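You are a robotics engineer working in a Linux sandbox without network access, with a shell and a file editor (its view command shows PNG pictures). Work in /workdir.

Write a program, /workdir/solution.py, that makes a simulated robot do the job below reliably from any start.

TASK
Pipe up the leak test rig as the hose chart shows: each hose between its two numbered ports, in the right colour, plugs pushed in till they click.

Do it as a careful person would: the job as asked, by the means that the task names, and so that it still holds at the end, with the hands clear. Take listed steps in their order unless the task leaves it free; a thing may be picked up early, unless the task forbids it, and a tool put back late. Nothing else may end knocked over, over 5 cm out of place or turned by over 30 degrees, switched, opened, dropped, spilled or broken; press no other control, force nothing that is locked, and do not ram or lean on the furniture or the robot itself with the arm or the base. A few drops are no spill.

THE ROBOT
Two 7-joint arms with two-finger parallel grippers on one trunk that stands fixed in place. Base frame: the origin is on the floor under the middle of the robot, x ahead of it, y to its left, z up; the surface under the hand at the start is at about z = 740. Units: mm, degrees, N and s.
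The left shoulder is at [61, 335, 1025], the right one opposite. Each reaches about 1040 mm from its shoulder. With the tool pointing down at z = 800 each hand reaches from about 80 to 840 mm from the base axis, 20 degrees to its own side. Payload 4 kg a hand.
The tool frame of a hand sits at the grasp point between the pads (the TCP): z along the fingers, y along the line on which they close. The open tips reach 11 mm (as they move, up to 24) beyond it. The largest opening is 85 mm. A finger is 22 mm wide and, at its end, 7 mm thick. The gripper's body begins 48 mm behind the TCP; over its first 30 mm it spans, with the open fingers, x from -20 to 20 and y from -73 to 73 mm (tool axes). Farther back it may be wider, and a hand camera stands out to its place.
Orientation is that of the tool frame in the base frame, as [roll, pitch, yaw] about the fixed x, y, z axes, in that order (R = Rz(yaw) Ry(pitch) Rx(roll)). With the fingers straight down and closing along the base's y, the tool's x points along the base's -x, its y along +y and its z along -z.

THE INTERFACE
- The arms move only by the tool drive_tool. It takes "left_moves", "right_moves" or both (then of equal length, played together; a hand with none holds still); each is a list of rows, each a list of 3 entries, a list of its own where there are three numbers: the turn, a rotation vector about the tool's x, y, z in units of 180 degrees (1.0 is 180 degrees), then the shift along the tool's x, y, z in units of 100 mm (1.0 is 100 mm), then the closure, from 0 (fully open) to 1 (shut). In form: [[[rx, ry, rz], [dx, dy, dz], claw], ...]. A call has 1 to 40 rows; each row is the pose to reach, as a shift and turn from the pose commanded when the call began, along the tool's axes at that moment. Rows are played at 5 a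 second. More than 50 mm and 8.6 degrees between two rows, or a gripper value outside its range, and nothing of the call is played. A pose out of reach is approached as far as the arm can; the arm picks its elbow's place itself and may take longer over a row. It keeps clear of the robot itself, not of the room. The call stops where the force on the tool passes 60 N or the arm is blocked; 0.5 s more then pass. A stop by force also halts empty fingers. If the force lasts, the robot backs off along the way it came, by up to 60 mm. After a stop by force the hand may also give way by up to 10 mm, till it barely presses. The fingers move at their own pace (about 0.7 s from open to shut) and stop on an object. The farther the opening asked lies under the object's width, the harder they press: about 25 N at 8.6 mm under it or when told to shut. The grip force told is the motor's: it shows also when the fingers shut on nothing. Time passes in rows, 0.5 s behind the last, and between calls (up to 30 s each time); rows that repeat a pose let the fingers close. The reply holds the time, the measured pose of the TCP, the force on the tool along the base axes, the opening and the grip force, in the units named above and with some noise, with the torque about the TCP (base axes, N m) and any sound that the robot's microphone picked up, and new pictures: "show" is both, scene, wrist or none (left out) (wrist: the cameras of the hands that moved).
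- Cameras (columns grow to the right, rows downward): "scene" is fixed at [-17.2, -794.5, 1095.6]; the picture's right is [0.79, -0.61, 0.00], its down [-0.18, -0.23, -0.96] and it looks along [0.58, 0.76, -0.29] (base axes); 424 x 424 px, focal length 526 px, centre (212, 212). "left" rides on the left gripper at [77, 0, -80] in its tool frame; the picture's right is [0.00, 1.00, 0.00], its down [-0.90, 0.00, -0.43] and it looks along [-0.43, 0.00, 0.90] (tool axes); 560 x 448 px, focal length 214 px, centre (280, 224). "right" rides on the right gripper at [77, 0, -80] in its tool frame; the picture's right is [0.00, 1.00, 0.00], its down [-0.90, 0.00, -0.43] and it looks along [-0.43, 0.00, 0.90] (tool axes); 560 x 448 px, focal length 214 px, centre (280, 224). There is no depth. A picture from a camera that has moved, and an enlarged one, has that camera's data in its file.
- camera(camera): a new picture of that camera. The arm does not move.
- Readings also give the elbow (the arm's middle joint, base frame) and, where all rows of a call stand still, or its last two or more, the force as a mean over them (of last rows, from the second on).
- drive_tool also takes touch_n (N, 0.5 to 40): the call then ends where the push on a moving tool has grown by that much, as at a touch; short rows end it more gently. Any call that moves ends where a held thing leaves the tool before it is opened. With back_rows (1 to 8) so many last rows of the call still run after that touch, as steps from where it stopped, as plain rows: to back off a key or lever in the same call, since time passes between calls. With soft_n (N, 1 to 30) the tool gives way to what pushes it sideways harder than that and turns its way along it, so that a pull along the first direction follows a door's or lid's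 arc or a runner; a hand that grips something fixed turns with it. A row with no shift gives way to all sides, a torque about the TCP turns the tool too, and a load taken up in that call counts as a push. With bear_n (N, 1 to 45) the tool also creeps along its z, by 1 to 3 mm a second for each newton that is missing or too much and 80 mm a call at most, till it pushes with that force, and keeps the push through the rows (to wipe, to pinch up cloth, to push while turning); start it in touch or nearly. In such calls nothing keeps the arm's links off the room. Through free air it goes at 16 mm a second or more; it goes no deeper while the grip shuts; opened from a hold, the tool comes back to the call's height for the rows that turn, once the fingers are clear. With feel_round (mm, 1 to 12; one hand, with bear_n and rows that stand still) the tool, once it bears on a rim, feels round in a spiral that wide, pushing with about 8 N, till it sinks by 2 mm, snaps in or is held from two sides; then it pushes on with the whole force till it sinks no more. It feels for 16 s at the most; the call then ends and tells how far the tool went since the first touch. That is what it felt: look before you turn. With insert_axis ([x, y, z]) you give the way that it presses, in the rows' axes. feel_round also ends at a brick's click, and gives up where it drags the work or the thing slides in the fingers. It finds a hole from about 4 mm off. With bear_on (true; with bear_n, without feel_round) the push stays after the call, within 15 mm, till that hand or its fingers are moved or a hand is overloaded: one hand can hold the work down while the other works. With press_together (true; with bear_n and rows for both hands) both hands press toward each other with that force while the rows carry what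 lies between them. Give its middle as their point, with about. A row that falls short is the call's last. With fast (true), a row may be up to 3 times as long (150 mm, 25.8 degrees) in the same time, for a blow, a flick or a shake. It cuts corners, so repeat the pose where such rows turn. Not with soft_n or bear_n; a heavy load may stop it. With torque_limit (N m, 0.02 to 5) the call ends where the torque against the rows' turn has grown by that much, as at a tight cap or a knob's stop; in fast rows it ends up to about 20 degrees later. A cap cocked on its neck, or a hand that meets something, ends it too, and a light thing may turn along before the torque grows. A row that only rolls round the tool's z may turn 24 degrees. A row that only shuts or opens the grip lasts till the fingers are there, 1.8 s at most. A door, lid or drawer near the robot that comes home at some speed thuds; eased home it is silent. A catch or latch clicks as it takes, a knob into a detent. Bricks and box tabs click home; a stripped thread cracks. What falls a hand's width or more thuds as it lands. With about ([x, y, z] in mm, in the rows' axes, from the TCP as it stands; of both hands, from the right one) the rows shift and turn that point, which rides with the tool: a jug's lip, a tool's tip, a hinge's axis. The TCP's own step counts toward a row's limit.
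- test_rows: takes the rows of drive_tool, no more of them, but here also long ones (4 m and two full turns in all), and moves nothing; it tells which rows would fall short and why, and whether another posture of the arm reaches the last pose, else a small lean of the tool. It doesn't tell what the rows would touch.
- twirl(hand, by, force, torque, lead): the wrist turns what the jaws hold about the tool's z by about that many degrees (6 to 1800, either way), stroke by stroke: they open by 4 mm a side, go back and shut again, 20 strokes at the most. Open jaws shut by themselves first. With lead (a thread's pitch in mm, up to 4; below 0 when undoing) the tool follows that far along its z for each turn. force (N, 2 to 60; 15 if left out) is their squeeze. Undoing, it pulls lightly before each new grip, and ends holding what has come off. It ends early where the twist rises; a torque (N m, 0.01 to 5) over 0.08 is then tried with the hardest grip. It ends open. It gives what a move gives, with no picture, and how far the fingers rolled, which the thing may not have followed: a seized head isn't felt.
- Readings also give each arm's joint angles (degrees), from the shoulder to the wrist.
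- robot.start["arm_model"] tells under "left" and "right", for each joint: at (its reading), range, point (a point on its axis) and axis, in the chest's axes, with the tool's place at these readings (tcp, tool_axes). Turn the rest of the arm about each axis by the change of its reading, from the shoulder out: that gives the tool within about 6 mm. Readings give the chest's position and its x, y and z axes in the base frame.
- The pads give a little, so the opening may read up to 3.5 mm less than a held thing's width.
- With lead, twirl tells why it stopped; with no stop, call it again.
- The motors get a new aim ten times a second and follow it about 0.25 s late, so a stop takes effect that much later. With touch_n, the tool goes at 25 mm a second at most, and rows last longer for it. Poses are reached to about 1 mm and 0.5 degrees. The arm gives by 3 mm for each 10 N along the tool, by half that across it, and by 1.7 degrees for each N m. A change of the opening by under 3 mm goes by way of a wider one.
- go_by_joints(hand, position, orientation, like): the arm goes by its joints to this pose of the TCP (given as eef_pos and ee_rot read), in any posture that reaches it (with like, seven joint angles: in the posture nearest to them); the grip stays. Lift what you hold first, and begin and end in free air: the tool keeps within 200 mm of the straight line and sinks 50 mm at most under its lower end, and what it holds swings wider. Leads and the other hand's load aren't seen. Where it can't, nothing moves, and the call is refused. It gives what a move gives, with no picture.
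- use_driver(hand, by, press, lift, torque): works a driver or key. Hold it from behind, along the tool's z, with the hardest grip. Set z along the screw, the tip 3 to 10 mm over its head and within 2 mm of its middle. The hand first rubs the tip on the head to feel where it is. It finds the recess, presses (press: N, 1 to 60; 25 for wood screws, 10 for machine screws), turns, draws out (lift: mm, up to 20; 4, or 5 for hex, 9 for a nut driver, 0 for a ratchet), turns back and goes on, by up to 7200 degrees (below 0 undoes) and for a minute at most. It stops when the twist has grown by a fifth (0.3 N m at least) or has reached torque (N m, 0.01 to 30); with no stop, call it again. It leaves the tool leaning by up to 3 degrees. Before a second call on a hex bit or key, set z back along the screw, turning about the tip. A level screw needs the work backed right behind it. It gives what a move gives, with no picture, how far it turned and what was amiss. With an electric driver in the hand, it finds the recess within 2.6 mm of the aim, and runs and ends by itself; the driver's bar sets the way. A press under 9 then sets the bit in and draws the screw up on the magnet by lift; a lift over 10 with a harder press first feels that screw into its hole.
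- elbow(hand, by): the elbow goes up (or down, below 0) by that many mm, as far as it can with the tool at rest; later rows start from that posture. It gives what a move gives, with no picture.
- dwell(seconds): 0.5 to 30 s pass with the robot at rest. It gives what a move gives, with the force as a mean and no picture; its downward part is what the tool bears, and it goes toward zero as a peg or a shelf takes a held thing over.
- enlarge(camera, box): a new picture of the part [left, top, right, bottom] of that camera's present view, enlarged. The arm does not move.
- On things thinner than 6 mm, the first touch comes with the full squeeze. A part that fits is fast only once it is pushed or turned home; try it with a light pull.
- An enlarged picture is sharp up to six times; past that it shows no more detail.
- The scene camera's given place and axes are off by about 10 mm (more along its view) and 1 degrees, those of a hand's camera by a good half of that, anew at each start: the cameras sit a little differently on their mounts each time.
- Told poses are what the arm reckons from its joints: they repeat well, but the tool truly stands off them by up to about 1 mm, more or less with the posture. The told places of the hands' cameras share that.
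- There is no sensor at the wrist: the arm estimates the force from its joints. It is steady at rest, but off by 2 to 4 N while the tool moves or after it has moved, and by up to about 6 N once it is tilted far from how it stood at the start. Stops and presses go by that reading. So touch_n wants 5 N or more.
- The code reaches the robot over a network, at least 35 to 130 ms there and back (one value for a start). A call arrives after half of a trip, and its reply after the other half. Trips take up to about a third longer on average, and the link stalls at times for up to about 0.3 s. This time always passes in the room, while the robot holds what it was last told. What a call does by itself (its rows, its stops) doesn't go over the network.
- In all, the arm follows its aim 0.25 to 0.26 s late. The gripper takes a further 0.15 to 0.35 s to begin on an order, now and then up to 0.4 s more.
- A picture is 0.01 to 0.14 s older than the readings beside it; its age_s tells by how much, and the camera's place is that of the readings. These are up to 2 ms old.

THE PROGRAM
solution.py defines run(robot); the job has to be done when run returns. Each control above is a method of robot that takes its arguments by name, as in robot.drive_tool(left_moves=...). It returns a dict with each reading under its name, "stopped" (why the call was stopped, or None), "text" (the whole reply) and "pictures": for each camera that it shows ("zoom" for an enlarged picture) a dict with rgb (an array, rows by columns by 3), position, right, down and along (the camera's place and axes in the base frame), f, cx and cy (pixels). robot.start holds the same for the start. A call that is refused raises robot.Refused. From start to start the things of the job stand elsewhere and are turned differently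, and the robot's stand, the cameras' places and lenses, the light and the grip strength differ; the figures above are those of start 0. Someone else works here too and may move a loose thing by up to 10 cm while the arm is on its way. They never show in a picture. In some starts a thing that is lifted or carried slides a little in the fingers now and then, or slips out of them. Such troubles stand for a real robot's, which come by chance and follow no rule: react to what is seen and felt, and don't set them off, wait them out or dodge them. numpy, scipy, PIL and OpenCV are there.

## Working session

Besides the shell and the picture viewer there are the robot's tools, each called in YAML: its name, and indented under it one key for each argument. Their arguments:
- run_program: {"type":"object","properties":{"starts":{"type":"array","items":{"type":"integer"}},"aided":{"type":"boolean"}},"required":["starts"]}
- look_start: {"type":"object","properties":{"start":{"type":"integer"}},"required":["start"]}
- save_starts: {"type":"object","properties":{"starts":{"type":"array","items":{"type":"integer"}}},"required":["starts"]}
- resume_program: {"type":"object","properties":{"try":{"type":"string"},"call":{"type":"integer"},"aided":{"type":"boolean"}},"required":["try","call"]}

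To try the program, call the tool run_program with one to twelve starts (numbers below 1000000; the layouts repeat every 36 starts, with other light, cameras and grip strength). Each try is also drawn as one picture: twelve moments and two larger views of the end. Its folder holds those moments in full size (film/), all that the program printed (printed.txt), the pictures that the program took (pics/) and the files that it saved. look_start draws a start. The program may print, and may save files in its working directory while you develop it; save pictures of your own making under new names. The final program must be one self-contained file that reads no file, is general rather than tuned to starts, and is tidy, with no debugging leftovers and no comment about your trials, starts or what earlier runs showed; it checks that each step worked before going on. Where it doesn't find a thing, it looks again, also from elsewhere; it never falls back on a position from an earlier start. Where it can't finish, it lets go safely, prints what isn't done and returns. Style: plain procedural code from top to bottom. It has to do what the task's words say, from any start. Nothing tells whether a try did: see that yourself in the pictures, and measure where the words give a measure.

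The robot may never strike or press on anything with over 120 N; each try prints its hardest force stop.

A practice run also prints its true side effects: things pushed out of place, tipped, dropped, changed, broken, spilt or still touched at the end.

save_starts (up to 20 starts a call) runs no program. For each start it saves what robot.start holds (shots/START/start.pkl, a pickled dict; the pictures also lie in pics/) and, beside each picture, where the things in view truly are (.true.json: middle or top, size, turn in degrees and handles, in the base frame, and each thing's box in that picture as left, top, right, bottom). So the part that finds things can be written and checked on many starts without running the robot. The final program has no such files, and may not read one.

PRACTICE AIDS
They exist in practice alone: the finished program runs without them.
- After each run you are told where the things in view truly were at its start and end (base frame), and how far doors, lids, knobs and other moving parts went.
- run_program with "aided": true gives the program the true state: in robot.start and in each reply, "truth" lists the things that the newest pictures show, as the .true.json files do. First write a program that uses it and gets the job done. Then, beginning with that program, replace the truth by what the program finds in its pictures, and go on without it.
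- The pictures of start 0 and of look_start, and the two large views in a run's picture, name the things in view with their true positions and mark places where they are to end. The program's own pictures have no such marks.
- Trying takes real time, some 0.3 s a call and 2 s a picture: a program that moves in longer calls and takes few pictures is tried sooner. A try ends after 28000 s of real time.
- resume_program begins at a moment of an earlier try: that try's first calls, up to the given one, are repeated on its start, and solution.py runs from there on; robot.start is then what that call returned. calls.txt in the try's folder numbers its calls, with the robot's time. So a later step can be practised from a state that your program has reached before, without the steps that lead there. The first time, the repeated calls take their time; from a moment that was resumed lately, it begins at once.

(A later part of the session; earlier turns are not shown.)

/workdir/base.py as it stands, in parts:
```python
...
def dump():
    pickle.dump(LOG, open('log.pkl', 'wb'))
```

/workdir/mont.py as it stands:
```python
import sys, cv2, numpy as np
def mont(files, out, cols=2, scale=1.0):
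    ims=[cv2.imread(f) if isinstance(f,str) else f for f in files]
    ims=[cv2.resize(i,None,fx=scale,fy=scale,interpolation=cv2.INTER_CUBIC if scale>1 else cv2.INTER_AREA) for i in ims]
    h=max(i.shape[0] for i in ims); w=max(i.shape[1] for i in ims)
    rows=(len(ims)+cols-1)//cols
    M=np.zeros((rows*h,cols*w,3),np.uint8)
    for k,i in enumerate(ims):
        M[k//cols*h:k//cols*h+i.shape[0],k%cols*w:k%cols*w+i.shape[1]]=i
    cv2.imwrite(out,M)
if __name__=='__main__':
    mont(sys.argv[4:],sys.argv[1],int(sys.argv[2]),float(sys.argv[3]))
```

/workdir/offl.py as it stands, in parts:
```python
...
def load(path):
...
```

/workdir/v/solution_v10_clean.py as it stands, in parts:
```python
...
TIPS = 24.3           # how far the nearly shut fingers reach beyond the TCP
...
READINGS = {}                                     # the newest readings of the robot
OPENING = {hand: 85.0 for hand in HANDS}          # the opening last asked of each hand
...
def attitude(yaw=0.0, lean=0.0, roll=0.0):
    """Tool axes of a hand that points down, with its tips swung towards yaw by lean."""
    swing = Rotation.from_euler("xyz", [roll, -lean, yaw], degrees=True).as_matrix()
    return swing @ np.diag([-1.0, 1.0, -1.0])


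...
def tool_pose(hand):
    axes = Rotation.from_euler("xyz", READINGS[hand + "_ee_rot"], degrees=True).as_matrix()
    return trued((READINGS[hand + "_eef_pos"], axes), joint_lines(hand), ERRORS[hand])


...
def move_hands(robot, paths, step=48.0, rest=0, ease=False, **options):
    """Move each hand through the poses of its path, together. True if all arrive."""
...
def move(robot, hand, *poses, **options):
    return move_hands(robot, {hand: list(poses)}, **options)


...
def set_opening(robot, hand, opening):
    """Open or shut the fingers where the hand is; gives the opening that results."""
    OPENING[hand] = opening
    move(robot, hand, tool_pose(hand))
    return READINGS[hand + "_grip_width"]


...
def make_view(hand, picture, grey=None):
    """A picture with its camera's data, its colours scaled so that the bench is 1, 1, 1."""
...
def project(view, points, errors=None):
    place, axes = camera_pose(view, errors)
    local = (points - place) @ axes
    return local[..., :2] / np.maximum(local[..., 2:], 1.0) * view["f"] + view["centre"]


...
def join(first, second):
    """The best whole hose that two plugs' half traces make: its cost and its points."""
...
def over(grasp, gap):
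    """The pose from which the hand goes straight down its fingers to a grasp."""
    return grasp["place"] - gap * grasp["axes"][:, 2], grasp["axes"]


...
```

View /workdir/v/end34_yb.png

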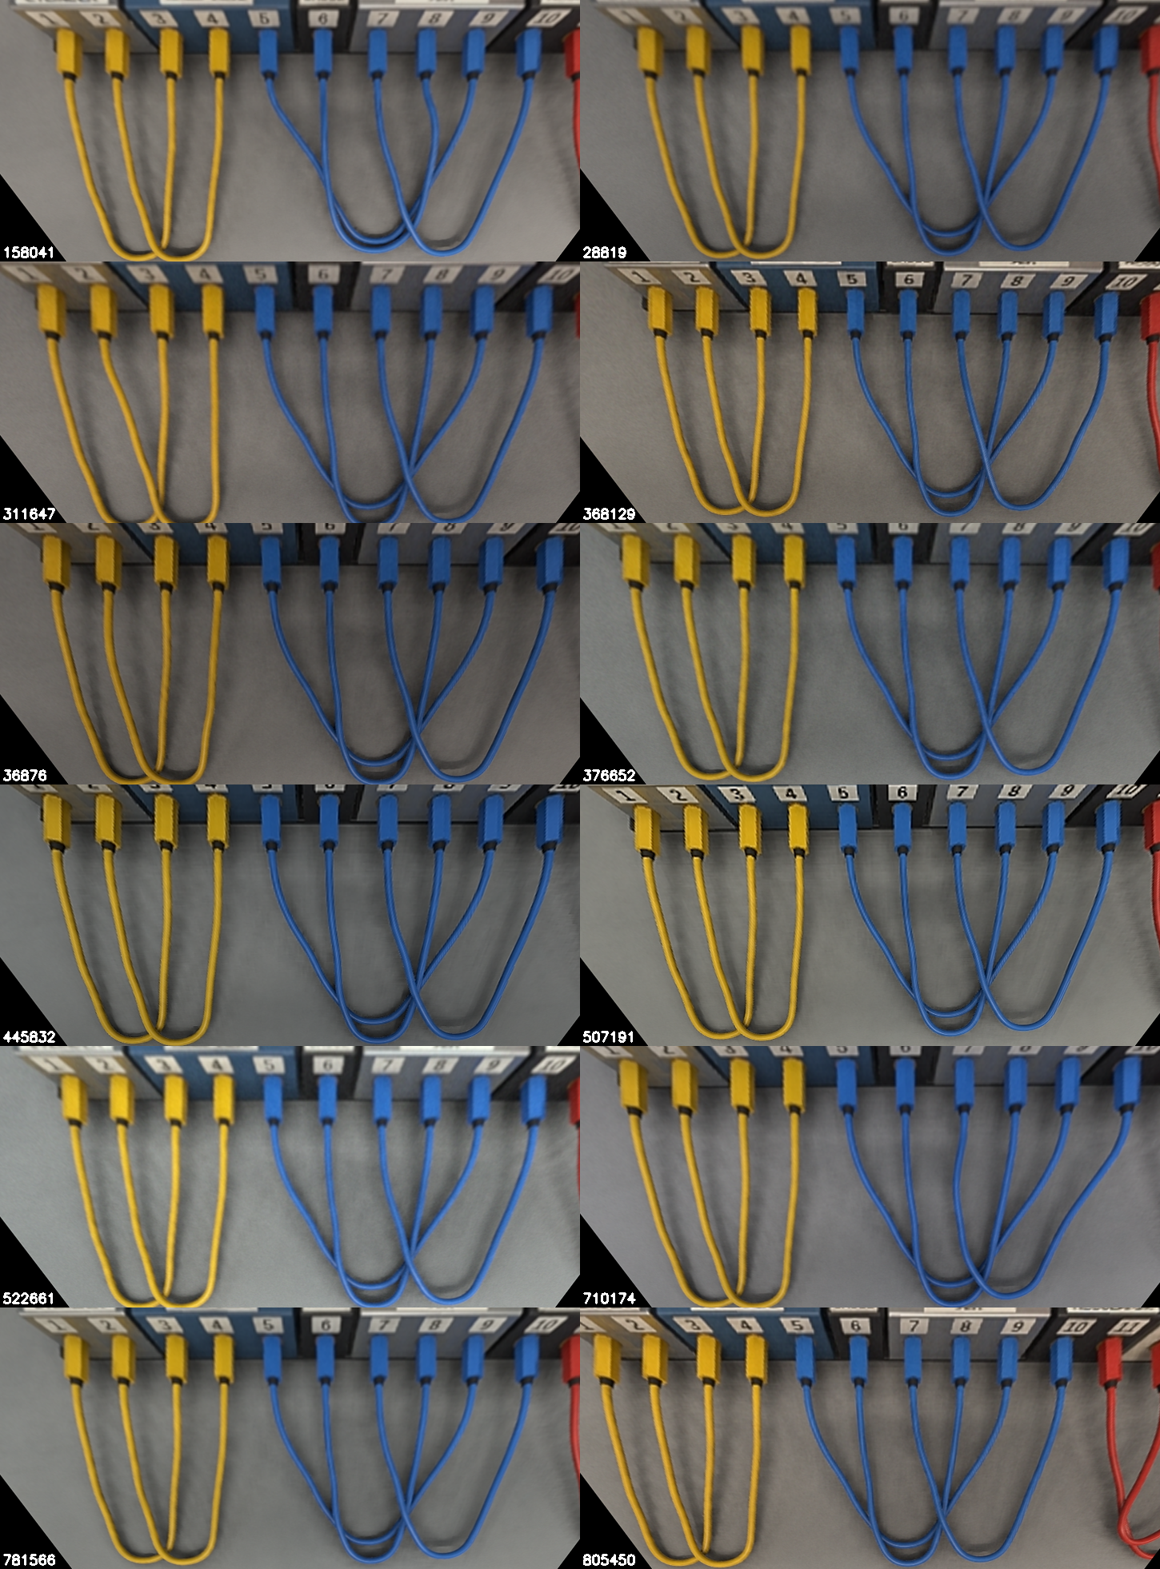

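```bash
cd /workdir; md5sum solution.py v/solution_v10_clean.py; ls shots/0 shots/0/pics; python3 - <<'EOF'
import json,glob
f=sorted(glob.glob('/workdir/shots/0/pics/*.true.json'))[0]
t=json.load(open(f)); print(type(t)); print(json.dumps(t)[:900])
EOF
```

```text
dbc4fe96a8411a54c0003a3ec6d824d5  solution.py
dbc4fe96a8411a54c0003a3ec6d824d5  v/solution_v10_clean.py
shots/0:
pics
start.pkl

shots/0/pics:
000_left.json
000_left.png
000_left.true.json
000_right.json
000_right.png
000_right.true.json
000_scene.json
000_scene.png
000_scene.true.json
<class 'dict'>
{"time_s": 0.0, "things": [{"name": "yellow hose", "centre": [440.0, 382.0, 744.0], "corners": [[371.0, 403.0, 743.0], [500.0, 316.0, 748.0], [525.0, 355.0, 748.0], [385.0, 434.0, 743.0]], "top_z": 748.0, "box": [374, 127, 449, 208]}, {"name": "yellow hose plug", "centre": [546.0, 341.0, 748.0], "size": [14.0, 16.0, 54.0], "yaw": -123.0, "tilt": 90, "foot_top_z": [740.0, 756.0], "box": [372, 206, 392, 227]}, {"name": "yellow hose plug", "centre": [521.0, 302.0, 748.0], "size": [14.0, 16.0, 54.0], "yaw": -123.0, "tilt": 90, "foot_top_z": [740.0, 756.0], "box": [357, 195, 376, 216]}, {"name": "yellow hose", "centre": [321.0, 102.0, 746.0], "corners": [[248.0, 100.0, 742.0], [398.0, 56.0, 750.0], [412.0, 108.0, 750.0], [252.0, 134.0, 743.0]], "top_z": 751.0, "box": [246, 41, 294, 152]}, {"name": "yellow hose plug", "centre": [436.0, 103.0, 749.0], "size": [14.0, 16.0, 54.0], "yaw": -100.0, 
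```

```bash
cd /workdir; cat > xp.py <<'EOF'


import pickle as _pickle
np.set_printoptions(precision=1, suppress=True, linewidth=200)
def _sounds():
    return [l for l in READINGS['text'].split('\n') if 'heard' in l]
def _truth(robot, hand, y):
    view = make_view(hand, robot.camera(camera=hand)['pictures'][hand], np.ones(3))
    u, v = project(view, np.array([FACE - 16, y, 770.]))
    r = robot.enlarge(camera=hand, box=[int(u - 40), int(v - 32), int(u + 40), int(v + 32)])
    t = r['truth']; t = t['things'] if isinstance(t, dict) and 'things' in t else t
    if isinstance(t, dict): t = sum((x['things'] if isinstance(x, dict) else x for x in t.values()), [])
    ps = [x for x in t if x['name'].endswith('plug')]
    p = min(ps, key=lambda x: abs(x['centre'][1] - y))
    return np.array(p['centre']), p['yaw'], p['tilt']
def _grasp(c):
    axes = attitude(0, 15); point = np.array([c[0] - 3 - 3, c[1], c[2]])
    return {'axes': axes, 'place': point - (TIPS - 4) * axes[:, 2]}
def _go(robot, hand, y):
    g = _grasp([FACE - 13, y, 770]); OPENING[hand] = 26
    move(robot, hand, over(g, 135)); move(robot, hand, over(g, 60), step=25, rest=1)
    t = _truth(robot, hand, y); print('  truth', *t); return t[0]
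def _test(robot, hand, y, steps):
    c = _go(robot, hand, y); g = _grasp(c)
    move(robot, hand, over(g, 20), over(g, 0), step=8, rest=1)
    print('  width', set_opening(robot, hand, 0), _sounds())
    p0, a0 = tool_pose(hand); f0 = READINGS[hand + '_ft_force'][0]; last = 0; log = []
    for s in steps:
        d = a0.T @ np.array([s - last, 0, 0]) / 100; last = s
        READINGS.update(robot.drive_tool(**{hand + '_moves': [[[0, 0, 0], d.tolist(), 1.0]] * 3}))
        log.append('%+.0f:%+.1f/%+.0fN%s' % (s, tool_pose(hand)[0][0] - p0[0], READINGS[hand + '_ft_force'][0] - f0, _sounds() or ''))
    print('  ', ' '.join(log))
    set_opening(robot, hand, 26); print('  open', _sounds())
    move(robot, hand, over(g, 20), over(g, 60), step=15, rest=1); print('  after', *_truth(robot, hand, y), _sounds())
FACE = 693
def run(robot):
    READINGS['arm_model'] = _pickle.load(open('/workdir/shots/0/start.pkl', 'rb'))['arm_model']
    READINGS.update(robot.start)
    move_hands(robot, {'left': [(np.array([450., 380, 1000]), attitude())], 'right': [(np.array([520., -200, 960]), attitude())]})
    for n, y in ((11, -108), (12, -155), (13, -197), (14, -243), (15, -285), (16, -332)):
        print('port', n); _go(robot, 'right', y)
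    print('15 pull'); _test(robot, 'right', -285, [-1, -2, -3, -2, -1, 0])
    print('12 push'); _test(robot, 'right', -155, [1, 2, 3, 4, 5, 6, 7, 8, 9, 6, 3, 2])
    print('11 push'); _test(robot, 'right', -108, [1, 2, 3, 4, 5, 6, 7, 8, 9, 6, 3, 0])
    print('11 pull'); _test(robot, 'right', -108, [-1, -2, -3, -4, -5, -6])
    print('11 push'); _test(robot, 'right', -108, [1, 2, 3, 4, 5, 6, 7, 8, 9, 6, 3])
    print('11 pull'); _test(robot, 'right', -108, [-1, -2, -3, -4, -5, -6, -7, -8, -9])
    print('11 push'); _test(robot, 'right', -108, [1, 2, 3, 4, 5, 6, 7, 8, 9, 10, 11, 12, 13, 9, 6])
    print('15 push'); _test(robot, 'right', -285, [1, 2, 3, 4, 5, 6, 7, 8, 9, 6, 3, 2])
    READINGS.update(robot.dwell(seconds=30)); READINGS.update(robot.dwell(seconds=30))
    for n, y in ((11, -108), (12, -155), (15, -285)):
        print('port', n); _go(robot, 'right', y)
EOF
cat src/*.py xp.py > solution.py; python3 -c "import ast;ast.parse(open('/workdir/solution.py').read())"
```

```text
(no output)
```

resume_program:
  try: "034_start805450"
  call: 1051
  aided: true

```text
start 805450: the program crashed; ended at 1371 s after 41 calls; force stops 0; side effects: none; picture: runs/035_start805450/film.png
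truly, at the start (base frame, mm): yellow hose middle [469.0, 379.0, 744.0]; yellow hose plug middle [583.0, 371.0, 748.0], turned -106.0 degrees; yellow hose plug middle [570.0, 326.0, 748.0], turned -106.0 degrees; yellow hose middle [499.0, 197.0, 746.0]; yellow hose plug middle [596.0, 141.0, 748.0], turned -130.0 degrees; yellow hose plug middle [585.0, 125.0, 748.0], turned -120.0 degrees; blue hose middle [509.0, 242.0, 746.0]; blue hose plug middle [616.0, 270.0, 748.0], turned -86.0 degrees; blue hose plug middle [621.0, 244.0, 748.0], turned -79.0 degrees; blue hose middle [467.0, 52.0, 744.0]; blue hose plug middle [578.0, 77.0, 748.0], turned -89.0 degrees; blue hose plug middle [579.0, 31.0, 748.0], turned -89.0 degrees; blue hose middle [447.0, -126.0, 744.0]; blue hose plug middle [560.0, -134.0, 748.0], turned -106.0 degrees; blue hose plug middle [548.0, -178.0, 748.0], turned -105.0 degrees; red hose middle [530.0, -100.0, 744.0]
truly, at the end (base frame, mm): yellow hose middle [570.0, 288.0, 757.0]; yellow hose plug middle [680.0, 333.0, 770.0], turned -90.0 degrees; yellow hose plug middle [680.0, 244.0, 770.0], turned -90.0 degrees; yellow hose middle [570.0, 246.0, 759.0]; yellow hose plug middle [680.0, 290.0, 770.0], turned -90.0 degrees; yellow hose plug middle [680.0, 202.0, 770.0], turned -90.0 degrees; blue hose middle [570.0, 68.0, 759.0]; blue hose plug middle [680.0, 112.0, 770.0], turned -90.0 degrees; blue hose plug middle [680.0, 24.0, 770.0], turned -90.0 degrees; blue hose middle [577.0, 71.0, 756.0]; blue hose plug middle [680.0, 159.0, 770.0], turned -89.0 degrees; blue hose plug middle [680.0, -18.0, 770.0], turned -92.0 degrees; blue hose middle [572.0, 0.0, 761.0]; blue hose plug middle [680.0, 65.0, 770.0], turned -90.0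 degrees; blue hose plug middle [680.0, -65.0, 770.0], turned -90.0 degrees; red hose middle [583.0, -187.0, 762.0]
port 11
  truth [680. -65. 770.] -91.0 89
port 12
  truth [680. -65. 770.] -91.0 89
port 13
  truth [680. -65. 770.] -91.0 89
port 14
  truth [680. -65. 770.] -91.0 89
port 15
  truth [680. -65. 770.] -91.0 89
port 16
  truth [680. -65. 770.] -91.0 89
15 pull
  truth [680. -65. 770.] -91.0 89
  width 14.3 []
   -1:+0.0/+0N -2:-0.2/+3N -3:-0.3/+6N -2:-0.3/+4N -1:-0.2/+2N +0:-0.2/-0N
  open []
Traceback (most recent call last):
  File "solution.py", line 1593, in run
    print('15 pull'); _test(robot, 'right', -285, [-1, -2, -3, -2, -1, 0])
                      ~~~~~^^^^^^^^^^^^^^^^^^^^^^^^^^^^^^^^^^^^^^^^^^^^^^^
  File "solution.py", line 1585, in _test
    move(robot, hand, over(g, 20), over(g, 60), step=15, rest=1); print('  after', *_truth(robot, hand, y), _sounds())
                                                                                    ~~~~~~^^^^^^^^^^^^^^^^
  File "solution.py", line 1561, in _truth
    r = robot.enlarge(camera=hand, box=[int(u - 40), int(v - 32), int(u + 40), int(v + 32)])
Refused: -22 is not a number from 0 to 560
```

```bash
cd /workdir; python3 - <<'EOF'
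s=open('xp.py').read()
a=s.index("def _truth"); b=s.index("def _grasp")
s=s[:a]+'''def _truth(robot, hand, y):
    r = robot.camera(camera=hand)
    t = r['truth']; t = t['things'] if isinstance(t, dict) and 'things' in t else t
    if isinstance(t, dict): t = sum((x['things'] if isinstance(x, dict) else x for x in t.values()), [])
    ps = [x for x in t if x['name'].endswith('plug') and abs(x['centre'][1] - y) < 15]
    if not ps:
        print('   not listed', [(x['name'], x['centre'][1]) for x in t]); return np.array([FACE - 13., y, 770]), None
    return np.array(ps[0]['centre']), ps[0]['yaw'], ps[0]['tilt']
'''+s[b:]
s=s.replace("""    move_hands(robot, {'left': [(np.array([450., 380, 1000]), attitude())], 'right': [(np.array([520., -200, 960]), attitude())]})
""","""    move_hands(robot, {'left': [(np.array([350., 450, 1150]), attitude(70, 60))], 'right': [(np.array([520., -200, 960]), attitude())]})
    robot.camera(camera='left'); robot.camera(camera='right'); robot.enlarge(camera='scene', box=[0, 0, 70, 70])
""")
open('xp.py','w').write(s)
EOF
cat src/*.py xp.py > solution.py; python3 -c "import ast;ast.parse(open('/workdir/solution.py').read())"
```

```text
(no output)
```

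resume_program:
  try: "034_start805450"
  call: 1051
  aided: true

```text
start 805450: the program ran to its end; ended at 1602 s after 180 calls; force stops 0; side effects: none; picture: runs/036_start805450/film.png
truly, at the start (base frame, mm): yellow hose middle [469.0, 379.0, 744.0]; yellow hose plug middle [583.0, 371.0, 748.0], turned -106.0 degrees; yellow hose plug middle [570.0, 326.0, 748.0], turned -106.0 degrees; yellow hose middle [499.0, 197.0, 746.0]; yellow hose plug middle [596.0, 141.0, 748.0], turned -130.0 degrees; yellow hose plug middle [585.0, 125.0, 748.0], turned -120.0 degrees; blue hose middle [509.0, 242.0, 746.0]; blue hose plug middle [616.0, 270.0, 748.0], turned -86.0 degrees; blue hose plug middle [621.0, 244.0, 748.0], turned -79.0 degrees; blue hose middle [467.0, 52.0, 744.0]; blue hose plug middle [578.0, 77.0, 748.0], turned -89.0 degrees; blue hose plug middle [579.0, 31.0, 748.0], turned -89.0 degrees; blue hose middle [447.0, -126.0, 744.0]; blue hose plug middle [560.0, -134.0, 748.0], turned -106.0 degrees; blue hose plug middle [548.0, -178.0, 748.0], turned -105.0 degrees; red hose middle [530.0, -100.0, 744.0]
truly, at the end (base frame, mm): yellow hose middle [570.0, 288.0, 757.0]; yellow hose plug middle [680.0, 333.0, 770.0], turned -90.0 degrees; yellow hose plug middle [680.0, 244.0, 770.0], turned -90.0 degrees; yellow hose middle [570.0, 246.0, 759.0]; yellow hose plug middle [680.0, 290.0, 770.0], turned -90.0 degrees; yellow hose plug middle [680.0, 202.0, 770.0], turned -90.0 degrees; blue hose middle [570.0, 68.0, 759.0]; blue hose plug middle [680.0, 112.0, 770.0], turned -90.0 degrees; blue hose plug middle [680.0, 24.0, 770.0], turned -90.0 degrees; blue hose middle [577.0, 71.0, 756.0]; blue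 hose plug middle [680.0, 159.0, 770.0], turned -89.0 degrees; blue hose plug middle [680.0, -18.0, 770.0], turned -92.0 degrees; blue hose middle [572.0, 1.0, 761.0]; blue hose plug middle [680.0, 65.0, 770.0], turned -90.0 degrees; blue hose plug middle [680.0, -65.0, 770.0], turned -91.0 degrees; red hose middle [584.0, -188.0, 761.0]
.1/+5N -3:-0.2/+7N -4:-0.4/+8N -5:-1.4/+7N -6:-1.5/+8N
  open []
   not listed [('blue hose', 68.0), ('blue hose plug', 112.0), ('blue hose plug', 24.0), ('blue hose', 71.0), ('blue hose plug', 159.0), ('blue hose plug', -18.0), ('blue hose', 1.0), ('blue hose plug', 65.0), ('blue hose plug', -65.0), ('red hose', -188.0), ('red hose plug', -155.0), ('red hose plug', -285.0), ('red hose', -268.0), ('red hose plug', -332.0), ('red hose plug', -197.0), ('red hose', -174.0)]
  after [ 680. -108.  770.] None []
11 push
  truth [ 679. -108.  770.] -89.0 91
  width 14.0 []
   +1:+0.0/+0N +2:+0.0/-3N +3:+0.1/-5N +4:+0.1/-7N +5:+0.5/-9N +6:+1.1/-9N +7:+1.3/-12N +8:+1.3/-12N +9:+1.4/-14N +6:+1.4/-10N +3:+1.2/-4N
  open []
  after [ 680. -108.  770.] -89.0 91 []
11 pull
  truth [ 680. -108.  770.] -89.0 91
  width 14.0 []
   -1:-0.1/+3N -2:-0.1/+5N -3:-0.2/+7N -4:-0.3/+8N -5:-0.3/+8N -6:-1.7/+9N -7:-2.8/+9N -8:-4.0/+9N -9:-7.9/+4N
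  open []
  after [ 672. -109.  768.] -86.0 94 []
11 push
  truth [ 672. -109.  768.] -86.0 94
  width 14.0 []
   +1:+0.1/-2N +2:+0.4/-4N +3:+0.6/-4N +4:+1.9/-6N +5:+2.2/-6N +6:+2.6/-8N +7:+2.8/-8N +8:+3.5/-11N +9:+3.7/-11N +10:+4.1/-12N +11:+4.4/-12N +12:+6.8/-11N +13:+7.9/-10N +9:+8.0/-2N +6:+7.9/+3N
  open []
   not listed [('blue hose', 68.0), ('blue hose plug', 112.0), ('blue hose plug', 24.0), ('blue hose', 71.0), ('blue hose plug', 159.0), ('blue hose plug', -18.0), ('blue hose', 1.0), ('blue hose plug', 65.0), ('blue hose plug', -65.0), ('red hose', -187.0), ('red hose plug', -155.0), ('red hose plug', -285.0), ('red hose', -268.0), ('red hose plug', -332.0), ('red hose plug', -197.0), ('red hose', -174.0)]
  after [ 680. -108.  770.] None []
15 push
  truth [ 678. -285.  770.] -90.0 90
  width 14.0 []
   +1:+0.0/-2N +2:+0.1/-4N +3:+0.1/-7N +4:+0.2/-9N +5:+1.2/-10N +6:+1.9/-10N +7:+1.9/-11N +8:+2.0/-14N +9:+2.0/-16N +6:+1.9/-9N +3:+1.9/-4N +2:+1.8/-2N
  open []
  after [ 680. -285.  770.] -90.0 90 []
port 11
   not listed [('blue hose', 68.0), ('blue hose plug', 112.0), ('blue hose plug', 24.0), ('blue hose', 71.0), ('blue hose plug', 159.0), ('blue hose plug', -18.0), ('blue hose', 1.0), ('blue hose plug', 65.0), ('blue hose plug', -65.0), ('red hose', -188.0), ('red hose plug', -155.0), ('red hose plug', -285.0), ('red hose', -268.0), ('red hose plug', -332.0), ('red hose plug', -197.0), ('red hose', -174.0)]
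  truth [ 680. -108.  770.] None
port 12
  truth [ 680. -155.  770.] -89.0 91
port 15
  truth [ 680. -285.  770.] -90.0 90
```

```bash
cd /workdir; cp v/solution_v10_clean.py solution.py; grep -v "not listed" runs/036_start805450/printed.txt | cut -c1-260; cat x2.py | head -60
```

```text
port 11
  truth [ 680. -108.  770.] -88.0 90
port 12
  truth [ 678. -155.  770.] -88.0 90
port 13
  truth [ 680. -197.  769.] 90.0 91
port 14
  truth [ 680. -243.  769.] -91.0 91
port 15
  truth [ 678. -285.  770.] -92.0 90
port 16
  truth [ 680. -332.  770.] 90.0 89
15 pull
  truth [ 678. -285.  770.] -92.0 90
  width 14.3 []
   -1:-0.1/+1N -2:-0.1/+4N -3:-0.1/+6N -2:-0.1/+6N -1:-0.1/+4N +0:-0.1/+2N
  open []
  after [ 678. -285.  770.] -90.0 90 []
12 push
  truth [ 678. -155.  770.] -88.0 90
  width 14.3 []
   +1:+0.0/-3N +2:+0.1/-4N +3:+0.1/-6N +4:+0.7/-8N +5:+1.6/-8N +6:+1.9/-9N +7:+2.0/-12N +8:+2.1/-14N +9:+2.1/-14N +6:+2.1/-9N +3:+1.9/-2N +2:+1.9/-2N
  open []
  after [ 680. -155.  770.] -89.0 91 []
11 push
  truth [ 680. -108.  770.] -88.0 90
  width 14.0 []
   +1:+0.0/-2N +2:+0.1/-4N +3:+0.1/-5N +4:+0.2/-8N +5:+0.3/-10N +6:+0.7/-12N +7:+0.7/-14N +8:+0.7/-14N +9:+0.7/-16N +6:+0.7/-12N +3:+0.6/-5N +0:+0.5/+0N
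  open []
  after [ 680. -108.  770.] -90.0 90 []
11 pull
  truth [ 680. -108.  770.] -90.0 90
  width 14.0 []
   -1:-0.1/+2N -2:-0.1/+5N -3:-0.2/+7N -4:-0.4/+8N -5:-1.4/+7N -6:-1.5/+8N
  open []
  after [ 680. -108.  770.] None []
11 push
  truth [ 679. -108.  770.] -89.0 91
  width 14.0 []
   +1:+0.0/+0N +2:+0.0/-3N +3:+0.1/-5N +4:+0.1/-7N +5:+0.5/-9N +6:+1.1/-9N +7:+1.3/-12N +8:+1.3/-12N +9:+1.4/-14N +6:+1.4/-10N +3:+1.2/-4N
  open []
  after [ 680. -108.  770.] -89.0 91 []
11 pull
  truth [ 680. -108.  770.] -89.0 91
  width 14.0 []
   -1:-0.1/+3N -2:-0.1/+5N -3:-0.2/+7N -4:-0.3/+8N -5:-0.3/+8N -6:-1.7/+9N -7:-2.8/+9N -8:-4.0/+9N -9:-7.9/+4N
  open []
  after [ 672. -109.  768.] -86.0 94 []
11 push
  truth [ 672. -109.  768.] -86.0 94
  width 14.0 []
   +1:+0.1/-2N +2:+0.4/-4N +3:+0.6/-4N +4:+1.9/-6N +5:+2.2/-6N +6:+2.6/-8N +7:+2.8/-8N +8:+3.5/-11N +9:+3.7/-11N +10:+4.1/-12N +11:+4.4/-12N +12:+6.8/-11N +13:+7.9/-10N +9:+8.0/-2N +6:+7.9/+3N
  open []
  after [ 680. -108.  770.] None []
15 push
  truth [ 678. -285.  770.] -90.0 90
  width 14.0 []
   +1:+0.0/-2N +2:+0.1/-4N +3:+0.1/-7N +4:+0.2/-9N +5:+1.2/-10N +6:+1.9/-10N +7:+1.9/-11N +8:+2.0/-14N +9:+2.0/-16N +6:+1.9/-9N +3:+1.9/-4N +2:+1.8/-2N
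  open []
  after [ 680. -285.  770.] -90.0 90 []
port 11
  truth [ 680. -108.  770.] None
port 12
  truth [ 680. -155.  770.] -89.0 91
port 15
  truth [ 680. -285.  770.] -90.0 90

_lwb = look_with_both
def look_with_both(robot, places, axes):
    views = _lwb(robot, places, axes)
    p0 = {h: tool_pose(h) for h in HANDS}
    READINGS.update(robot.dwell(seconds=1.5))
    again = [look(robot, hand) for hand in HANDS]
    for h, a, b in zip(HANDS, views, again):
        sh = cv2.phaseCorrelate(a['rgb'][:240, :, 1].copy(), b['rgb'][:240, :, 1].copy())[0]
        print(h, np.round(READINGS[h + '_joint angles']).astype(int).tolist(), 'pix', np.round(sh, 2).tolist(), 'told', (b['told'][0] - a['told'][0]).round(1), round(angle_between(a['told'][1], b['told'][1]), 2), 'F', READINGS[h + '_ft_force'], 'cam in tool', ((b['told'][0] - tool_pose(h)[0]) @ tool_pose(h)[1]).round(1))
    return again
def run(robot):
    READINGS.update(robot.start)
    measure_rig(robot)
    print(MOUNT, RIG['ports'][:, 2].mean(), np.diff(RIG['ports'][:, 1]))
```

```bash
cd /workdir; cat offl.py; ls runs/033_start217 | head -20; cat > t29.py <<'EOF'
import glob, pickle, numpy as np, sys
np.set_printoptions(precision=1, suppress=True, linewidth=220)
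data = {}
for r in sorted(glob.glob('runs/03[0-3]_*')):
    rows = []
    for f in sorted(glob.glob(r + '/*_scene.pkl')):
        d = pickle.load(open(f, 'rb')); s = d['scene']['seated']
        rows.append([s[p]['out'] if p in s else np.nan for p in range(16)])
    data[r] = np.array(rows)
    print(r[5:].ljust(14), data[r][-1])
pickle.dump(data, open('v/outs.pkl', 'wb'))
EOF
python3 t29.py
```

```text
import pickle,glob,time,json,sys,numpy as np
np.set_printoptions(linewidth=200,suppress=True,precision=2)
from mont import mont
for _f in sorted(glob.glob('/workdir/src/*.py')): exec(compile(open(_f).read(),_f,'exec'))
def load(path):
    d=pickle.load(open(path,'rb'))
    if 'MOUNT' in d: d['ERRORS']={h:np.r_[np.zeros(7),m] for h,m in d['MOUNT'].items()}
    ERRORS.update(d['ERRORS']); RIG.update(d['RIG'])
    for v in d['views']:
        v.setdefault('lines',np.zeros((7,6)))
        v['u8']=cv2.imdecode(v['png'],1); v['rgb']=v['u8'].astype('f4')
        if v['f']<300: v['grey']=bench_grey(v)
        v['rgb']=(v['rgb']/v['grey']).astype('f4')
    return d
def bgr(v): return v['u8'][...,::-1].copy()
def rot(im): return cv2.rotate(im,cv2.ROTATE_180)
S8=(2,4,8,14,19,21,24,26,29,32)
def crop_fit(v,p,half=30,size=200,up=UP,reach=1.5):
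    c=project(v,p['middle']); place,cam=camera_pose(v); sc=v['f']/((p['middle']-place)@cam[:,2]); k=size/(2*half*sc)
    M=np.array([[-k,0,size/2+k*c[0]],[0,-k,size/2+k*c[1]]])
    im=cv2.warpAffine(bgr(v),M,(size,size),flags=cv2.INTER_CUBIC)
    ax=plug_axes(p['nose'],up); pts,_=outline_of(v,p,ax)
    for q in project(v,p['middle']+pts@ax.T): cv2.circle(im,tuple(((M@[*q,1])*16).astype(int)),16,(255,255,255),-1,cv2.LINE_AA,4)
    for q in edge_sightings(v,p,ax,reach)[3]: cv2.circle(im,tuple(((M@[*q,1])*16).astype(int)),16,(0,255,0),-1,cv2.LINE_AA,4)
    return im
def draw_scene(plugs,hoses,V=None,k=1.6):
    W,H=int(1040*k),int(440*k)
    if V is None: im=np.zeros((H,W,3),'u1')
    else: im=cv2.resize(rot((np.stack([V[c][...,:8].max(2) for c in ('blue','yellow','red')],-1)*130).astype('u1')),(W,H))
    c0=grid_corner()
    def px(p): return (int(16*k*(1039-(p[1]-c0[1]))),int(16*k*(439-(p[0]-c0[0]))))
    for h in hoses:
        for a,b in zip(h['points'],h['points'][1:]):
            col=cv2.applyColorMap(np.uint8([[np.clip((a[2]-740)*4+70,0,255)]]),cv2.COLORMAP_JET)[0,0].tolist()
            cv2.line(im,px(a),px(b),col,1,cv2.LINE_AA,4)
        q=px(h['points'][len(h['points'])//2]); cv2.putText(im,f"{h['margin']:.0f}",(q[0]//16-20,q[1]//16+18),0,0.5,(255,255,255),1)
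    for p in plugs:
        ax=plug_axes(p['nose']); pts=p['middle']+np.array([[-16,-7,0],[16,-7,0],[30,0,0],[16,7,0],[-16,7,0]])@ax.T
        cv2.polylines(im,[np.array([px(q) for q in pts])],True,(255,255,255),1,cv2.LINE_AA,4)
    return im
def held_view(f,size=420):
    d=load(f); v=d['views'][0]; place,axes=v['tool']
    out=[]
    p=dict(d['after'],middle=place+axes@d['after']['middle'],nose=axes@d['after']['nose'])
    return d,v,p,crop_fit(v,p,32,size,np.cross(p['nose'],axes[:,1]),0.8)
001_cal.pkl
002_scene.pkl
003_trail.pkl
004_scene.pkl
005_trail.pkl
006_scene.pkl
007_held.pkl
008_held.pkl
009_held.pkl
010_held.pkl
011_held.pkl
012_held.pkl
013_held.pkl
014_held.pkl
015_held.pkl
016_scene.pkl
017_held.pkl
018_scene.pkl
019_held.pkl
020_held.pkl
030_start161   [ 1.3  1.5  1.2  1.3  1.3  1.2  1.1  1.   1.4  1.1  1.5 -0.3 -0.2  0.9  0.8  0.8]
030_start163   [ 1.6  1.8  1.9  1.7  1.6  1.5  1.6  1.8  1.7  1.6  1.4 -0.1  0.2  1.3  1.3  1.5]
030_start164   [1.9 2.3 2.1 2.1 2.  1.7 1.9 1.8 1.8 1.2 1.6 0.4 0.4 1.4 1.2 1.5]
030_start166   [ 1.1  1.5  2.1  1.8  1.8  1.5  1.7  1.8  2.   1.9  1.6 -0.5 -0.3  1.5  1.5  1.3]
030_start167   [ 1.7  2.4  2.3  1.7  1.4  1.2  0.8  1.2  1.3  0.9  1.2  1.3 -0.3  1.4  1.3  1.2]
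030_start168   [ 1.3  1.8  1.8  1.6  1.6  1.6  1.7  1.8  1.8  1.5  1.5 -0.1 -0.1  1.6  1.4  1.3]
030_start169   [-1.8  2.   2.2  1.3  1.7  1.6  1.4  1.5  1.9  0.9  1.6  0.2  0.4  1.2  1.   1.3]
030_start171   [1.1 1.4 1.1 1.2 1.2 1.1 1.2 1.3 1.5 1.1 1.3 1.4 0.8 1.6 1.6 1.3]
030_start173   [0.9 1.8 1.7 1.9 1.5 1.6 1.5 1.8 1.7 1.5 1.5 0.9 1.2 1.1 1.1 1.3]
030_start174   [1.4 1.8 1.2 1.2 1.5 1.5 1.6 1.8 1.9 1.6 2.  0.3 2.  2.1 2.  0.4]
030_start176   [ 1.3  1.6  1.2  1.7  1.3  1.   1.3  1.6  1.6  1.   1.3  1.1 -0.7  1.5  1.1  1.3]
030_start181   [ 1.6  1.9  1.3  1.1  1.3  1.5  1.1  1.6  1.5  1.2  1.4  0.2  1.2  1.3  1.  -0.1]
031_start178   [ 1.4  1.6  1.4  1.2  1.4  1.3  1.2  1.7  1.4  1.1  1.4 -0.3  1.4  1.1  0.9  1.2]
031_start179   [ 1.3  1.7  1.4  1.3  0.9  1.3  1.3  1.6  1.8  1.4  1.2  0.1 -0.3  1.2  0.9  0.8]
031_start180   [ 1.6  2.2  1.9  2.   1.6  1.4  1.6  1.7  1.7  1.4  1.7 -0.3 -0.1  1.7  1.8  1.5]
031_start182   [ 1.   1.5  1.2  0.9  1.3  1.5  1.3  1.7  1.8  1.5  1.4 -0.4  1.5  1.4  1.2  1. ]
031_start183   [ 1.2  1.6  1.2  1.1  1.1  1.2  1.2  1.4  1.5  1.2  0.9 -0.9 -0.9  0.8  0.7  1.1]
031_start184   [ 1.3  1.7  1.5  1.1  1.6  1.7  1.6  1.9  1.8  1.3  1.6  0.1 -0.4  1.7  1.6  1.8]
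031_start185   [ 1.1  1.7  1.5  1.6  1.4  1.4  1.5  2.1  1.8  1.7 -1.8  0.1  0.2  1.6  1.6  0.2]
031_start186   [ 1.4  2.   1.7  1.3  1.4  1.1  1.1  1.5  1.3  1.1  1.3 -0.6 -0.2  0.6  0.  -0.9]
031_start187   [0.7 0.9 2.  0.3 1.6 1.6 1.1 2.1 1.7 1.4 1.2 0.2 0.1 0.9 1.  0.9]
031_start188   [ 2.1  2.6  2.1  2.3  1.8  1.6  1.8  1.6  1.8  1.2  1.4 -0.   0.2  1.4  1.7  1.2]
031_start189   [ 1.3  1.9  1.7  0.9  1.7  1.4  1.5  1.5  1.7  1.3  1.2 -0.3 -0.3  1.   0.9  0.5]
031_start190   [ 1.8 -0.4  1.9  0.9  1.6  1.7  1.2  1.5  1.7  1.1  1.8 -0.1  0.   1.4  0.7 -0.8]
032_start191   [ 1.4  1.9  1.6  1.   1.7  1.4  1.1  1.5  1.7  1.3  1.3 -0.2 -0.3  1.1  1.2  1.1]
032_start192   [1.2 1.4 1.6 1.4 1.5 1.6 1.7 1.7 1.9 1.4 1.4 0.2 0.2 1.3 1.3 1.7]
032_start193   [ 1.8  2.6  2.3  2.7  2.   1.8  1.5  1.6  2.1  1.9  1.4 -0.1  1.9  1.7  1.5  1.4]
032_start194   [ 1.3  1.5  1.3  1.6  1.3  1.3  1.1  1.4  1.6  1.2  1.2 -0.4 -0.3  1.1  1.2  1.2]
032_start195   [1.4 1.8 1.2 1.7 1.3 1.3 1.4 1.4 1.5 0.7 0.8 0.  1.  1.  0.9 1. ]
032_start196   [ 0.9  1.7  1.6  1.3  1.3  1.2  1.2  1.3  1.1  0.4  0.8 -0.7  0.3  0.7  0.5  0.9]
032_start198   [ 1.2  1.3  1.6  1.7  1.4  1.2  1.2  1.5  1.5  1.3  1.3 -0.6 -0.6  1.1  0.9  1.2]
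032_start201   [ 0.6  1.4  1.9  0.5  1.6  1.8  1.5  1.9  1.8  1.2 -1.9 -0.2  0.   1.   0.3 -0.5]
032_start206   [1.6 2.4 2.1 2.3 2.1 1.7 2.1 2.1 1.6 1.  1.3 0.4 0.4 1.4 1.2 1.6]
032_start208   [1.5 2.3 1.8 1.8 1.8 1.5 1.7 1.5 1.6 1.5 1.4 0.1 1.1 1.2 1.4 1.4]
032_start211   [ 1.5  2.2  1.7  1.3  1.4  1.5  1.2  1.7  1.9  1.5 -1.7 -0.2  1.5  1.3  1.3  1.2]
032_start213   [ 0.9  1.6  1.5  1.4  1.3  1.   0.2  1.8  1.3  0.4 -0.   0.7  0.7  1.3  1.3  1.1]
033_start217   [-0.3  1.7  1.5  1.2  1.2  1.2  1.5  1.8  1.7  1.   1.   1.2  0.3  1.2  1.4  1.3]
033_start226   [ 1.9  2.3  1.7  2.   1.7  1.6  1.7  1.7  2.1  1.6  1.5 -0.3  0.1  1.6  1.6  1.2]
033_start230   [1.7 1.6 1.6 1.8 1.6 1.3 1.5 1.5 1.7 1.1 1.  0.1 0.  1.2 1.1 1.4]
033_start232   [ 1.4  2.   2.   0.5  1.1  1.2  0.8  1.6  1.4  1.4  1.2 -0.4 -0.5  1.4  1.3  1.3]
033_start234   [1.  2.1 2.3 1.8 1.5 1.4 1.  1.5 1.6 1.1 1.3 1.6 1.6 1.5 1.8 1.9]
033_start237   [1.4 2.2 1.8 1.5 1.3 1.2 1.2 1.3 1.3 0.8 1.  0.7 1.1 1.2 0.8 1. ]
033_start238   [1.7 1.8 1.6 1.4 1.6 1.4 1.6 1.7 1.  0.5 0.5 0.7 0.4 0.6 0.3 0.3]
033_start240   [ 1.6  2.1  2.2  2.   1.9  1.7  1.6  1.9  1.7  1.3  1.4  0.2  0.2  1.2  0.  -0.6]
033_start241   [ 1.6  1.9  1.4  1.9  1.5  1.   1.4  2.1  1.9  1.5  1.6 -0.2 -0.3  1.4  1.3  1.2]
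033_start244   [1.1 1.5 1.6 1.5 1.2 1.  0.8 1.2 1.2 0.7 1.2 1.  0.8 0.9 0.9 0.9]
033_start246   [ 1.7  1.7  1.6  1.   1.5  0.5  1.1  1.8  1.5  1.5 -1.5  1.4 -0.5  1.7  1.4 -0.3]
033_start249   [ 1.8  2.1  1.9  2.2  1.7  1.6  1.8  1.7  1.9  1.6 -1.7 -0.2  1.4  1.4  1.   0.6]
```

```bash
cd /workdir; python3 - <<'EOF'
import pickle, numpy as np
np.set_printoptions(precision=1, suppress=True, linewidth=250)
data=pickle.load(open('v/outs.pkl','rb'))
n=0
for r,a in data.items():
    for p in range(16):
        s=a[:,p]; s=s[~np.isnan(s)]
        if len(s)>=5:
            k=max(2,len(s)//3)
            d=np.median(s[-k:])-np.median(s[:k])
            if d>0.7 or np.median(s)>2.35: print(r[5:],p+1,s)
EOF
grep -h "push" runs/03[0-3]_*/say.txt | awk '{print $3, int($4+100)-100, $6}' | sort | uniq -c | sort -k2,2 -k3,3n | head -70
```

```text
030_start161 11 [ 1.5 -1.2  1.4  1.2  1.3  1.5]
030_start163 4 [0.7 0.6 0.7 1.6 1.7 1.6 1.5 0.5 1.9 1.9 2.4 1.6 2.  1.7]
030_start169 3 [1.6 2.  2.1 1.2 0.9 2.2 2.5 0.3 1.7 2.1 1.7 1.6 2.6 2.4 2.3 2.4 2.2]
030_start169 4 [ 0.4  0.4 -0.5  0.2  1.   0.4  1.1  0.3  1.   0.8  1.   1.4  1.5  1.3  1.3]
031_start187 4 [ 0.5  1.6 -0.1  1.3  1.6  1.9  1.3  0.4  1.7  0.4  1.7  1.8  1.9  0.3]
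031_start188 2 [2.4 2.4 2.4 2.3 2.9 2.4 2.4 2.3 2.3 2.3 2.6 2.4 2.4 2.4 2.2 2.6]
031_start190 1 [-1.6 -1.2  2.4 -1.1  2.3  1.9 -1.7  2.2 -1.2  2.4  1.6  2.2  1.8  1.8  2.5 -1.3  2.3  1.8  2.1  2.1 -1.3 -1.2 -0.9  1.8  1.8]
031_start190 2 [ 2.4  2.5  2.5  2.6 -1.5  2.7  1.9  2.7  2.4  2.2  2.7  2.5  2.7 -1.3  2.5  2.7 -0.8 -0.5  2.5 -0.7 -0.4]
031_start190 14 [0.8 0.2 0.7 1.  1.4]
032_start193 4 [2.3 2.1 0.5 2.1 2.4 2.5 2.3 2.6 2.4 2.5 2.6 2.6 2.3 2.5 2.7]
032_start193 11 [-1.7 -1.6  1.5 -1.6  2.   1.4]
032_start201 3 [1.8 0.2 0.5 1.4 0.6 1.  0.8 2.2 2.4 0.9 1.6 1.8 2.  1.5 1.6 0.6 2.  0.5 1.7 1.8 2.1 2.1 1.7 1.9]
033_start217 11 [ 1.5 -1.8 -1.8  1.4  1.   1. ]
033_start234 4 [0.8 0.5 1.3 1.5 1.8 2.1 1.7 1.7 2.1 1.8 1.3 2.1 1.8 1.8]
033_start249 2 [1.1 1.1 1.7 0.9 1.3 1.4 1.6 1.3 1.8 1.6 2.  1.8 1.9 1.5 2.1 2.1]
033_start249 3 [1.3 1.1 1.1 1.4 1.1 1.8 1.4 1.6 1.6 1.8 1.5 1.8 2.1 1.9 1.6 2.1 1.9]
033_start249 4 [1.4 1.1 1.1 1.7 1.4 1.7 2.  2.3 2.  1.9 2.3 2.4 2.  2.4 2.2]
     12 S -7 nostop
      1 S -6 
     12 S -6 nostop
     10 S -5 nostop
      4 S -4 nostop
     12 S -4 
      1 S -3 nostop
     24 S -3 
     49 S -2 
    110 S -1 
    266 S 0 
    233 S 1 
     32 S 2 
      2 S 3 
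      1 x 1 
      1 x 2 
      9 x 3 
      6 x 4 
      1 x 5 
      1 x 6 
      1 x 11 
      4 x 12 
      8 x 13 
      5 x 14 
```

```bash
cd /workdir; python3 - <<'EOF'
import glob,re,numpy as np
S=[]
for f in sorted(glob.glob('runs/03[0-3]_*/say.txt')):
    for l in open(f):
        m=re.search(r'push S (-?[\d.]+) F(-?\d+) ?(\w*)',l)
        if m: S.append((float(m[1]),int(m[2]),bool(m[3]),f))
a=np.array([s[:3] for s in S],float)
print(len(a),'nostop',a[:,2].sum())
for ns in (0,1):
    b=a[a[:,2]==ns]
    if len(b): print(ns,'depth pct',np.percentile(b[:,0],[0,1,5,25,50,75,95,99,100]),'F',np.percentile(b[:,1],[0,1,5,25,50,75,95,99,100]))
print([ (s[0],s[1],s[3][5:-8]) for s in S if s[0]>0.0][:60])
EOF
grep -n "push" -B3 -A3 runs/033_start226/say.txt | head -50 | cut -c1-200
```

```text
768 nostop 39.0
0 depth pct [-5.1   -3.372 -2.06  -0.1    0.7    1.2    1.9    2.4    3.4  ] F [-7. -6. -4. -3. -1.  0.  2.  4.  7.]
1 depth pct [-7.    -6.924 -6.8   -6.25  -5.6   -4.7   -3.28  -2.666 -2.4  ] F [-24.  -24.  -23.1 -22.  -22.  -20.  -19.9 -19.  -19. ]
[(0.4, -1, '030_start161'), (2.0, -2, '030_start161'), (0.3, -2, '030_start161'), (1.4, -3, '030_start161'), (1.0, -3, '030_start161'), (1.5, 2, '030_start161'), (1.1, -2, '030_start161'), (1.2, 0, '030_start161'), (1.0, 0, '030_start161'), (0.3, 0, '030_start161'), (0.4, -1, '030_start161'), (0.5, 1, '030_start161'), (0.9, -1, '030_start161'), (1.4, -1, '030_start161'), (1.8, -3, '030_start163'), (0.3, -2, '030_start163'), (0.7, -3, '030_start163'), (1.3, -1, '030_start163'), (1.0, -2, '030_start163'), (1.4, -4, '030_start163'), (1.1, -3, '030_start163'), (1.3, -4, '030_start163'), (0.7, -1, '030_start163'), (1.7, 0, '030_start163'), (0.1, -1, '030_start163'), (0.1, 0, '030_start163'), (0.5, 0, '030_start163'), (0.3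, -2, '030_start164'), (1.5, -1, '030_start166'), (0.6, -1, '030_start166'), (1.6, 1, '030_start166'), (0.9, -4, '030_start166'), (2.1, 0, '030_start166'), (0.8, -1, '030_start166'), (0.5, -2, '030_start166'), (0.9, -2, '030_start166'), (2.4, -1, '030_start166'), (0.9, -1, '030_start166'), (1.6, -1, '030_start166'), (1.6, -2, '030_start166'), (1.1, -1, '030_start166'), (1.8, 0, '030_start166'), (1.2, -2, '030_start167'), (0.4, 0, '030_start167'), (1.3, -4, '030_start168'), (1.6, -3, '030_start168'), (1.3, -2, '030_start168'), (1.2, -1, '030_start168'), (1.3, -2, '030_start168'), (0.5, -3, '030_start168'), (0.6, -3, '030_start168'), (1.3, -1, '030_start168'), (0.8, -2, '030_start168'), (0.3, -1, '030_start168'), (0.8, -2, '030_start168'), (1.4, -3, '030_start168'), (1.0, -1, '030_start168'), (0.7, -2, '030_start168'), (1.4, -1, '030_start168'), (1.0, -1, '030_start168')]
38-[198]   grip left [145. 380.   7.] iNone yaw 10 tilt 16 open 26 room 12.2 price 0.8 -> True 14.0
39-[210]   009_held shift [ 0.8 -0.1  1. ] turn [-0.3  9.3] sup 0.78 w 14.0
40-[211]   010_held shift [-0.2  0.1 -0.2] turn [-0.   0.2] sup 0.88 w 14.0
41:[215]   push S 0.1 F3 
42-[233] 011_scene plugs 16 seated [1] real 439 cpu 44
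43-[233]       y#1(out1.5 1.38/0.97) y(88,206,9 y-47 p2 1.24/0.81) m63
44-[233] PLUG_IN y(88,206,9 y-47 p2 1.24/0.81) -> 3
45-[248]   grip left [ 90. 208.   9.] iNone yaw -47 tilt 17 open 26 room 19.8 price 0.0 -> True 14.4
46-[252]   012_held shift [-0.6  0.2 -0.8] turn [ 0.7 -0.4] sup 0.88 w 14.4
47:[256]   push S 1.6 F-1 
48-[271] 013_scene plugs 16 seated [1, 3] real 519 cpu 51
49-[271]       y#1(out2.2 1.37/0.92) y#3(out2.0 1.40/0.84) m69
50-[271] PLUG_IN y(164,115,8 y0 p0 1.36/0.55) -> 2
--
58-[330]   grip left [114. 158.   8.] iNone yaw 4 tilt 14 open 26 room 20.0 price 0.0 -> True 14.0
59-[342]   015_held shift [-0.3  0.  -0.4] turn [-0.3  9.5] sup 0.88 w 14.0
60-[344]   016_held shift [-0.5 -0.2 -0.5] turn [0.1 0.2] sup 0.85 w 14.0
61:[347]   push x 2.4 F2 
62-[349]   017_held shift [ 0.2 -0.2  0.2] turn [0.  0.5] sup 0.85 w 14.0
63:[353]   push S 0.9 F-3 
64-[368] 018_scene plugs 16 seated [1, 2, 3] real 709 cpu 63
65-[368]       y#2(out1.9 1.35/0.91) y(82,164,8 y-43 p1 1.25/0.83) m20
66-[368] PLUG_IN y(82,164,8 y-43 p1 1.25/0.83) -> 4
67-[382]   grip left [ 84. 166.   8.] iNone yaw -43 tilt 16 open 26 room 19.2 price 0.0 -> True 14.0
68-[386]   019_held shift [-0.3  0.  -0.3] turn [-0.7  1. ] sup 0.86 w 14.0
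69:[390]   push S 0.6 F-2 
70-[404] 020_scene plugs 16 seated [1, 2, 3, 4] real 797 cpu 68
71-[404]       y#2(out2.1 1.51/0.94) y#4(out1.9 1.49/0.84) m22
72-[404] PARK r(78,-71,8 y-13 p1 1.27/0.92) r(68,-26,8 y-13 p2 1.27/0.90)
--
80-[466] PLUG_IN b(231,458,8 y1 p1 1.55/0.85) -> 5
81-[479]   grip left [234. 458.   8.] iNone yaw 1 tilt 16 open 26 room 19.8 price 0.0 -> True 14.0
82-[493]   024_held shift [0.6 0.1 0.9] turn [-0.3  0.7] sup 0.81 w 14.0
83:[497]   push S 0.3 F0 
84-[512] 025_scene plugs 16 seated [1, 2, 3, 4, 5] real 1017 cpu 85
85-[512]       b#5(out1.3 1.40/0.86) b(124,-4,9 y-65 p-0 1.28/0.86) m65
86-[512] PLUG_IN b(124,-4,9 y-65 p-0 1.28/0.86) -> 9
87-[519]    noreach left yaw -65 left hand would fall short: row 4, 5, 6, 7 (row 4: joint 7 at its end (1 is at the shoulder); short by 41.0 mm and 1.0 degrees; another posture of the
88-[528]   grip left [126.  -2.   9.] iNone yaw -65 tilt 25 open 26 room 18.5 price 1.0 -> True 14.0
89-[533]   026_held shift [-0.6  0.2 -1.2] turn [0.6 2. ] sup 0.85 w 14.0
90:[537]   push S 0.3 F-2 
91-[553] 027_scene plugs 16 seated [1, 2, 3, 4, 5, 9] real 1095 cpu 90
92-[553]       b#5(out1.7 1.31/0.83) b#9(out2.1 1.30/0.81) m72
93-[553] PLUG_IN b(235,239,9 y-0 p1 1.51/0.84) -> 6
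94-[568]   grip left [238. 239.   9.] iNone yaw -0 tilt 16 open 26 room 16.6 price 0.0 -> True 14.0
95-[582]   028_held shift [-0.2 -0.1 -0.3] turn [0.1 1.9] sup 0.88 w 14.0
96:[586]   push S 1.4 F-1 
97-[600] 029_scene plugs 16 seated [1, 2, 3, 4, 5, 6, 9] real 1184 cpu 96
98-[600]       b#6(out1.6 1.35/0.87) b(121,-50,9 y-61 p1 1.38/0.84) m24
99-[600] PLUG_IN b(121,-50,9 y-61 p1 1.38/0.84) -> 8
```

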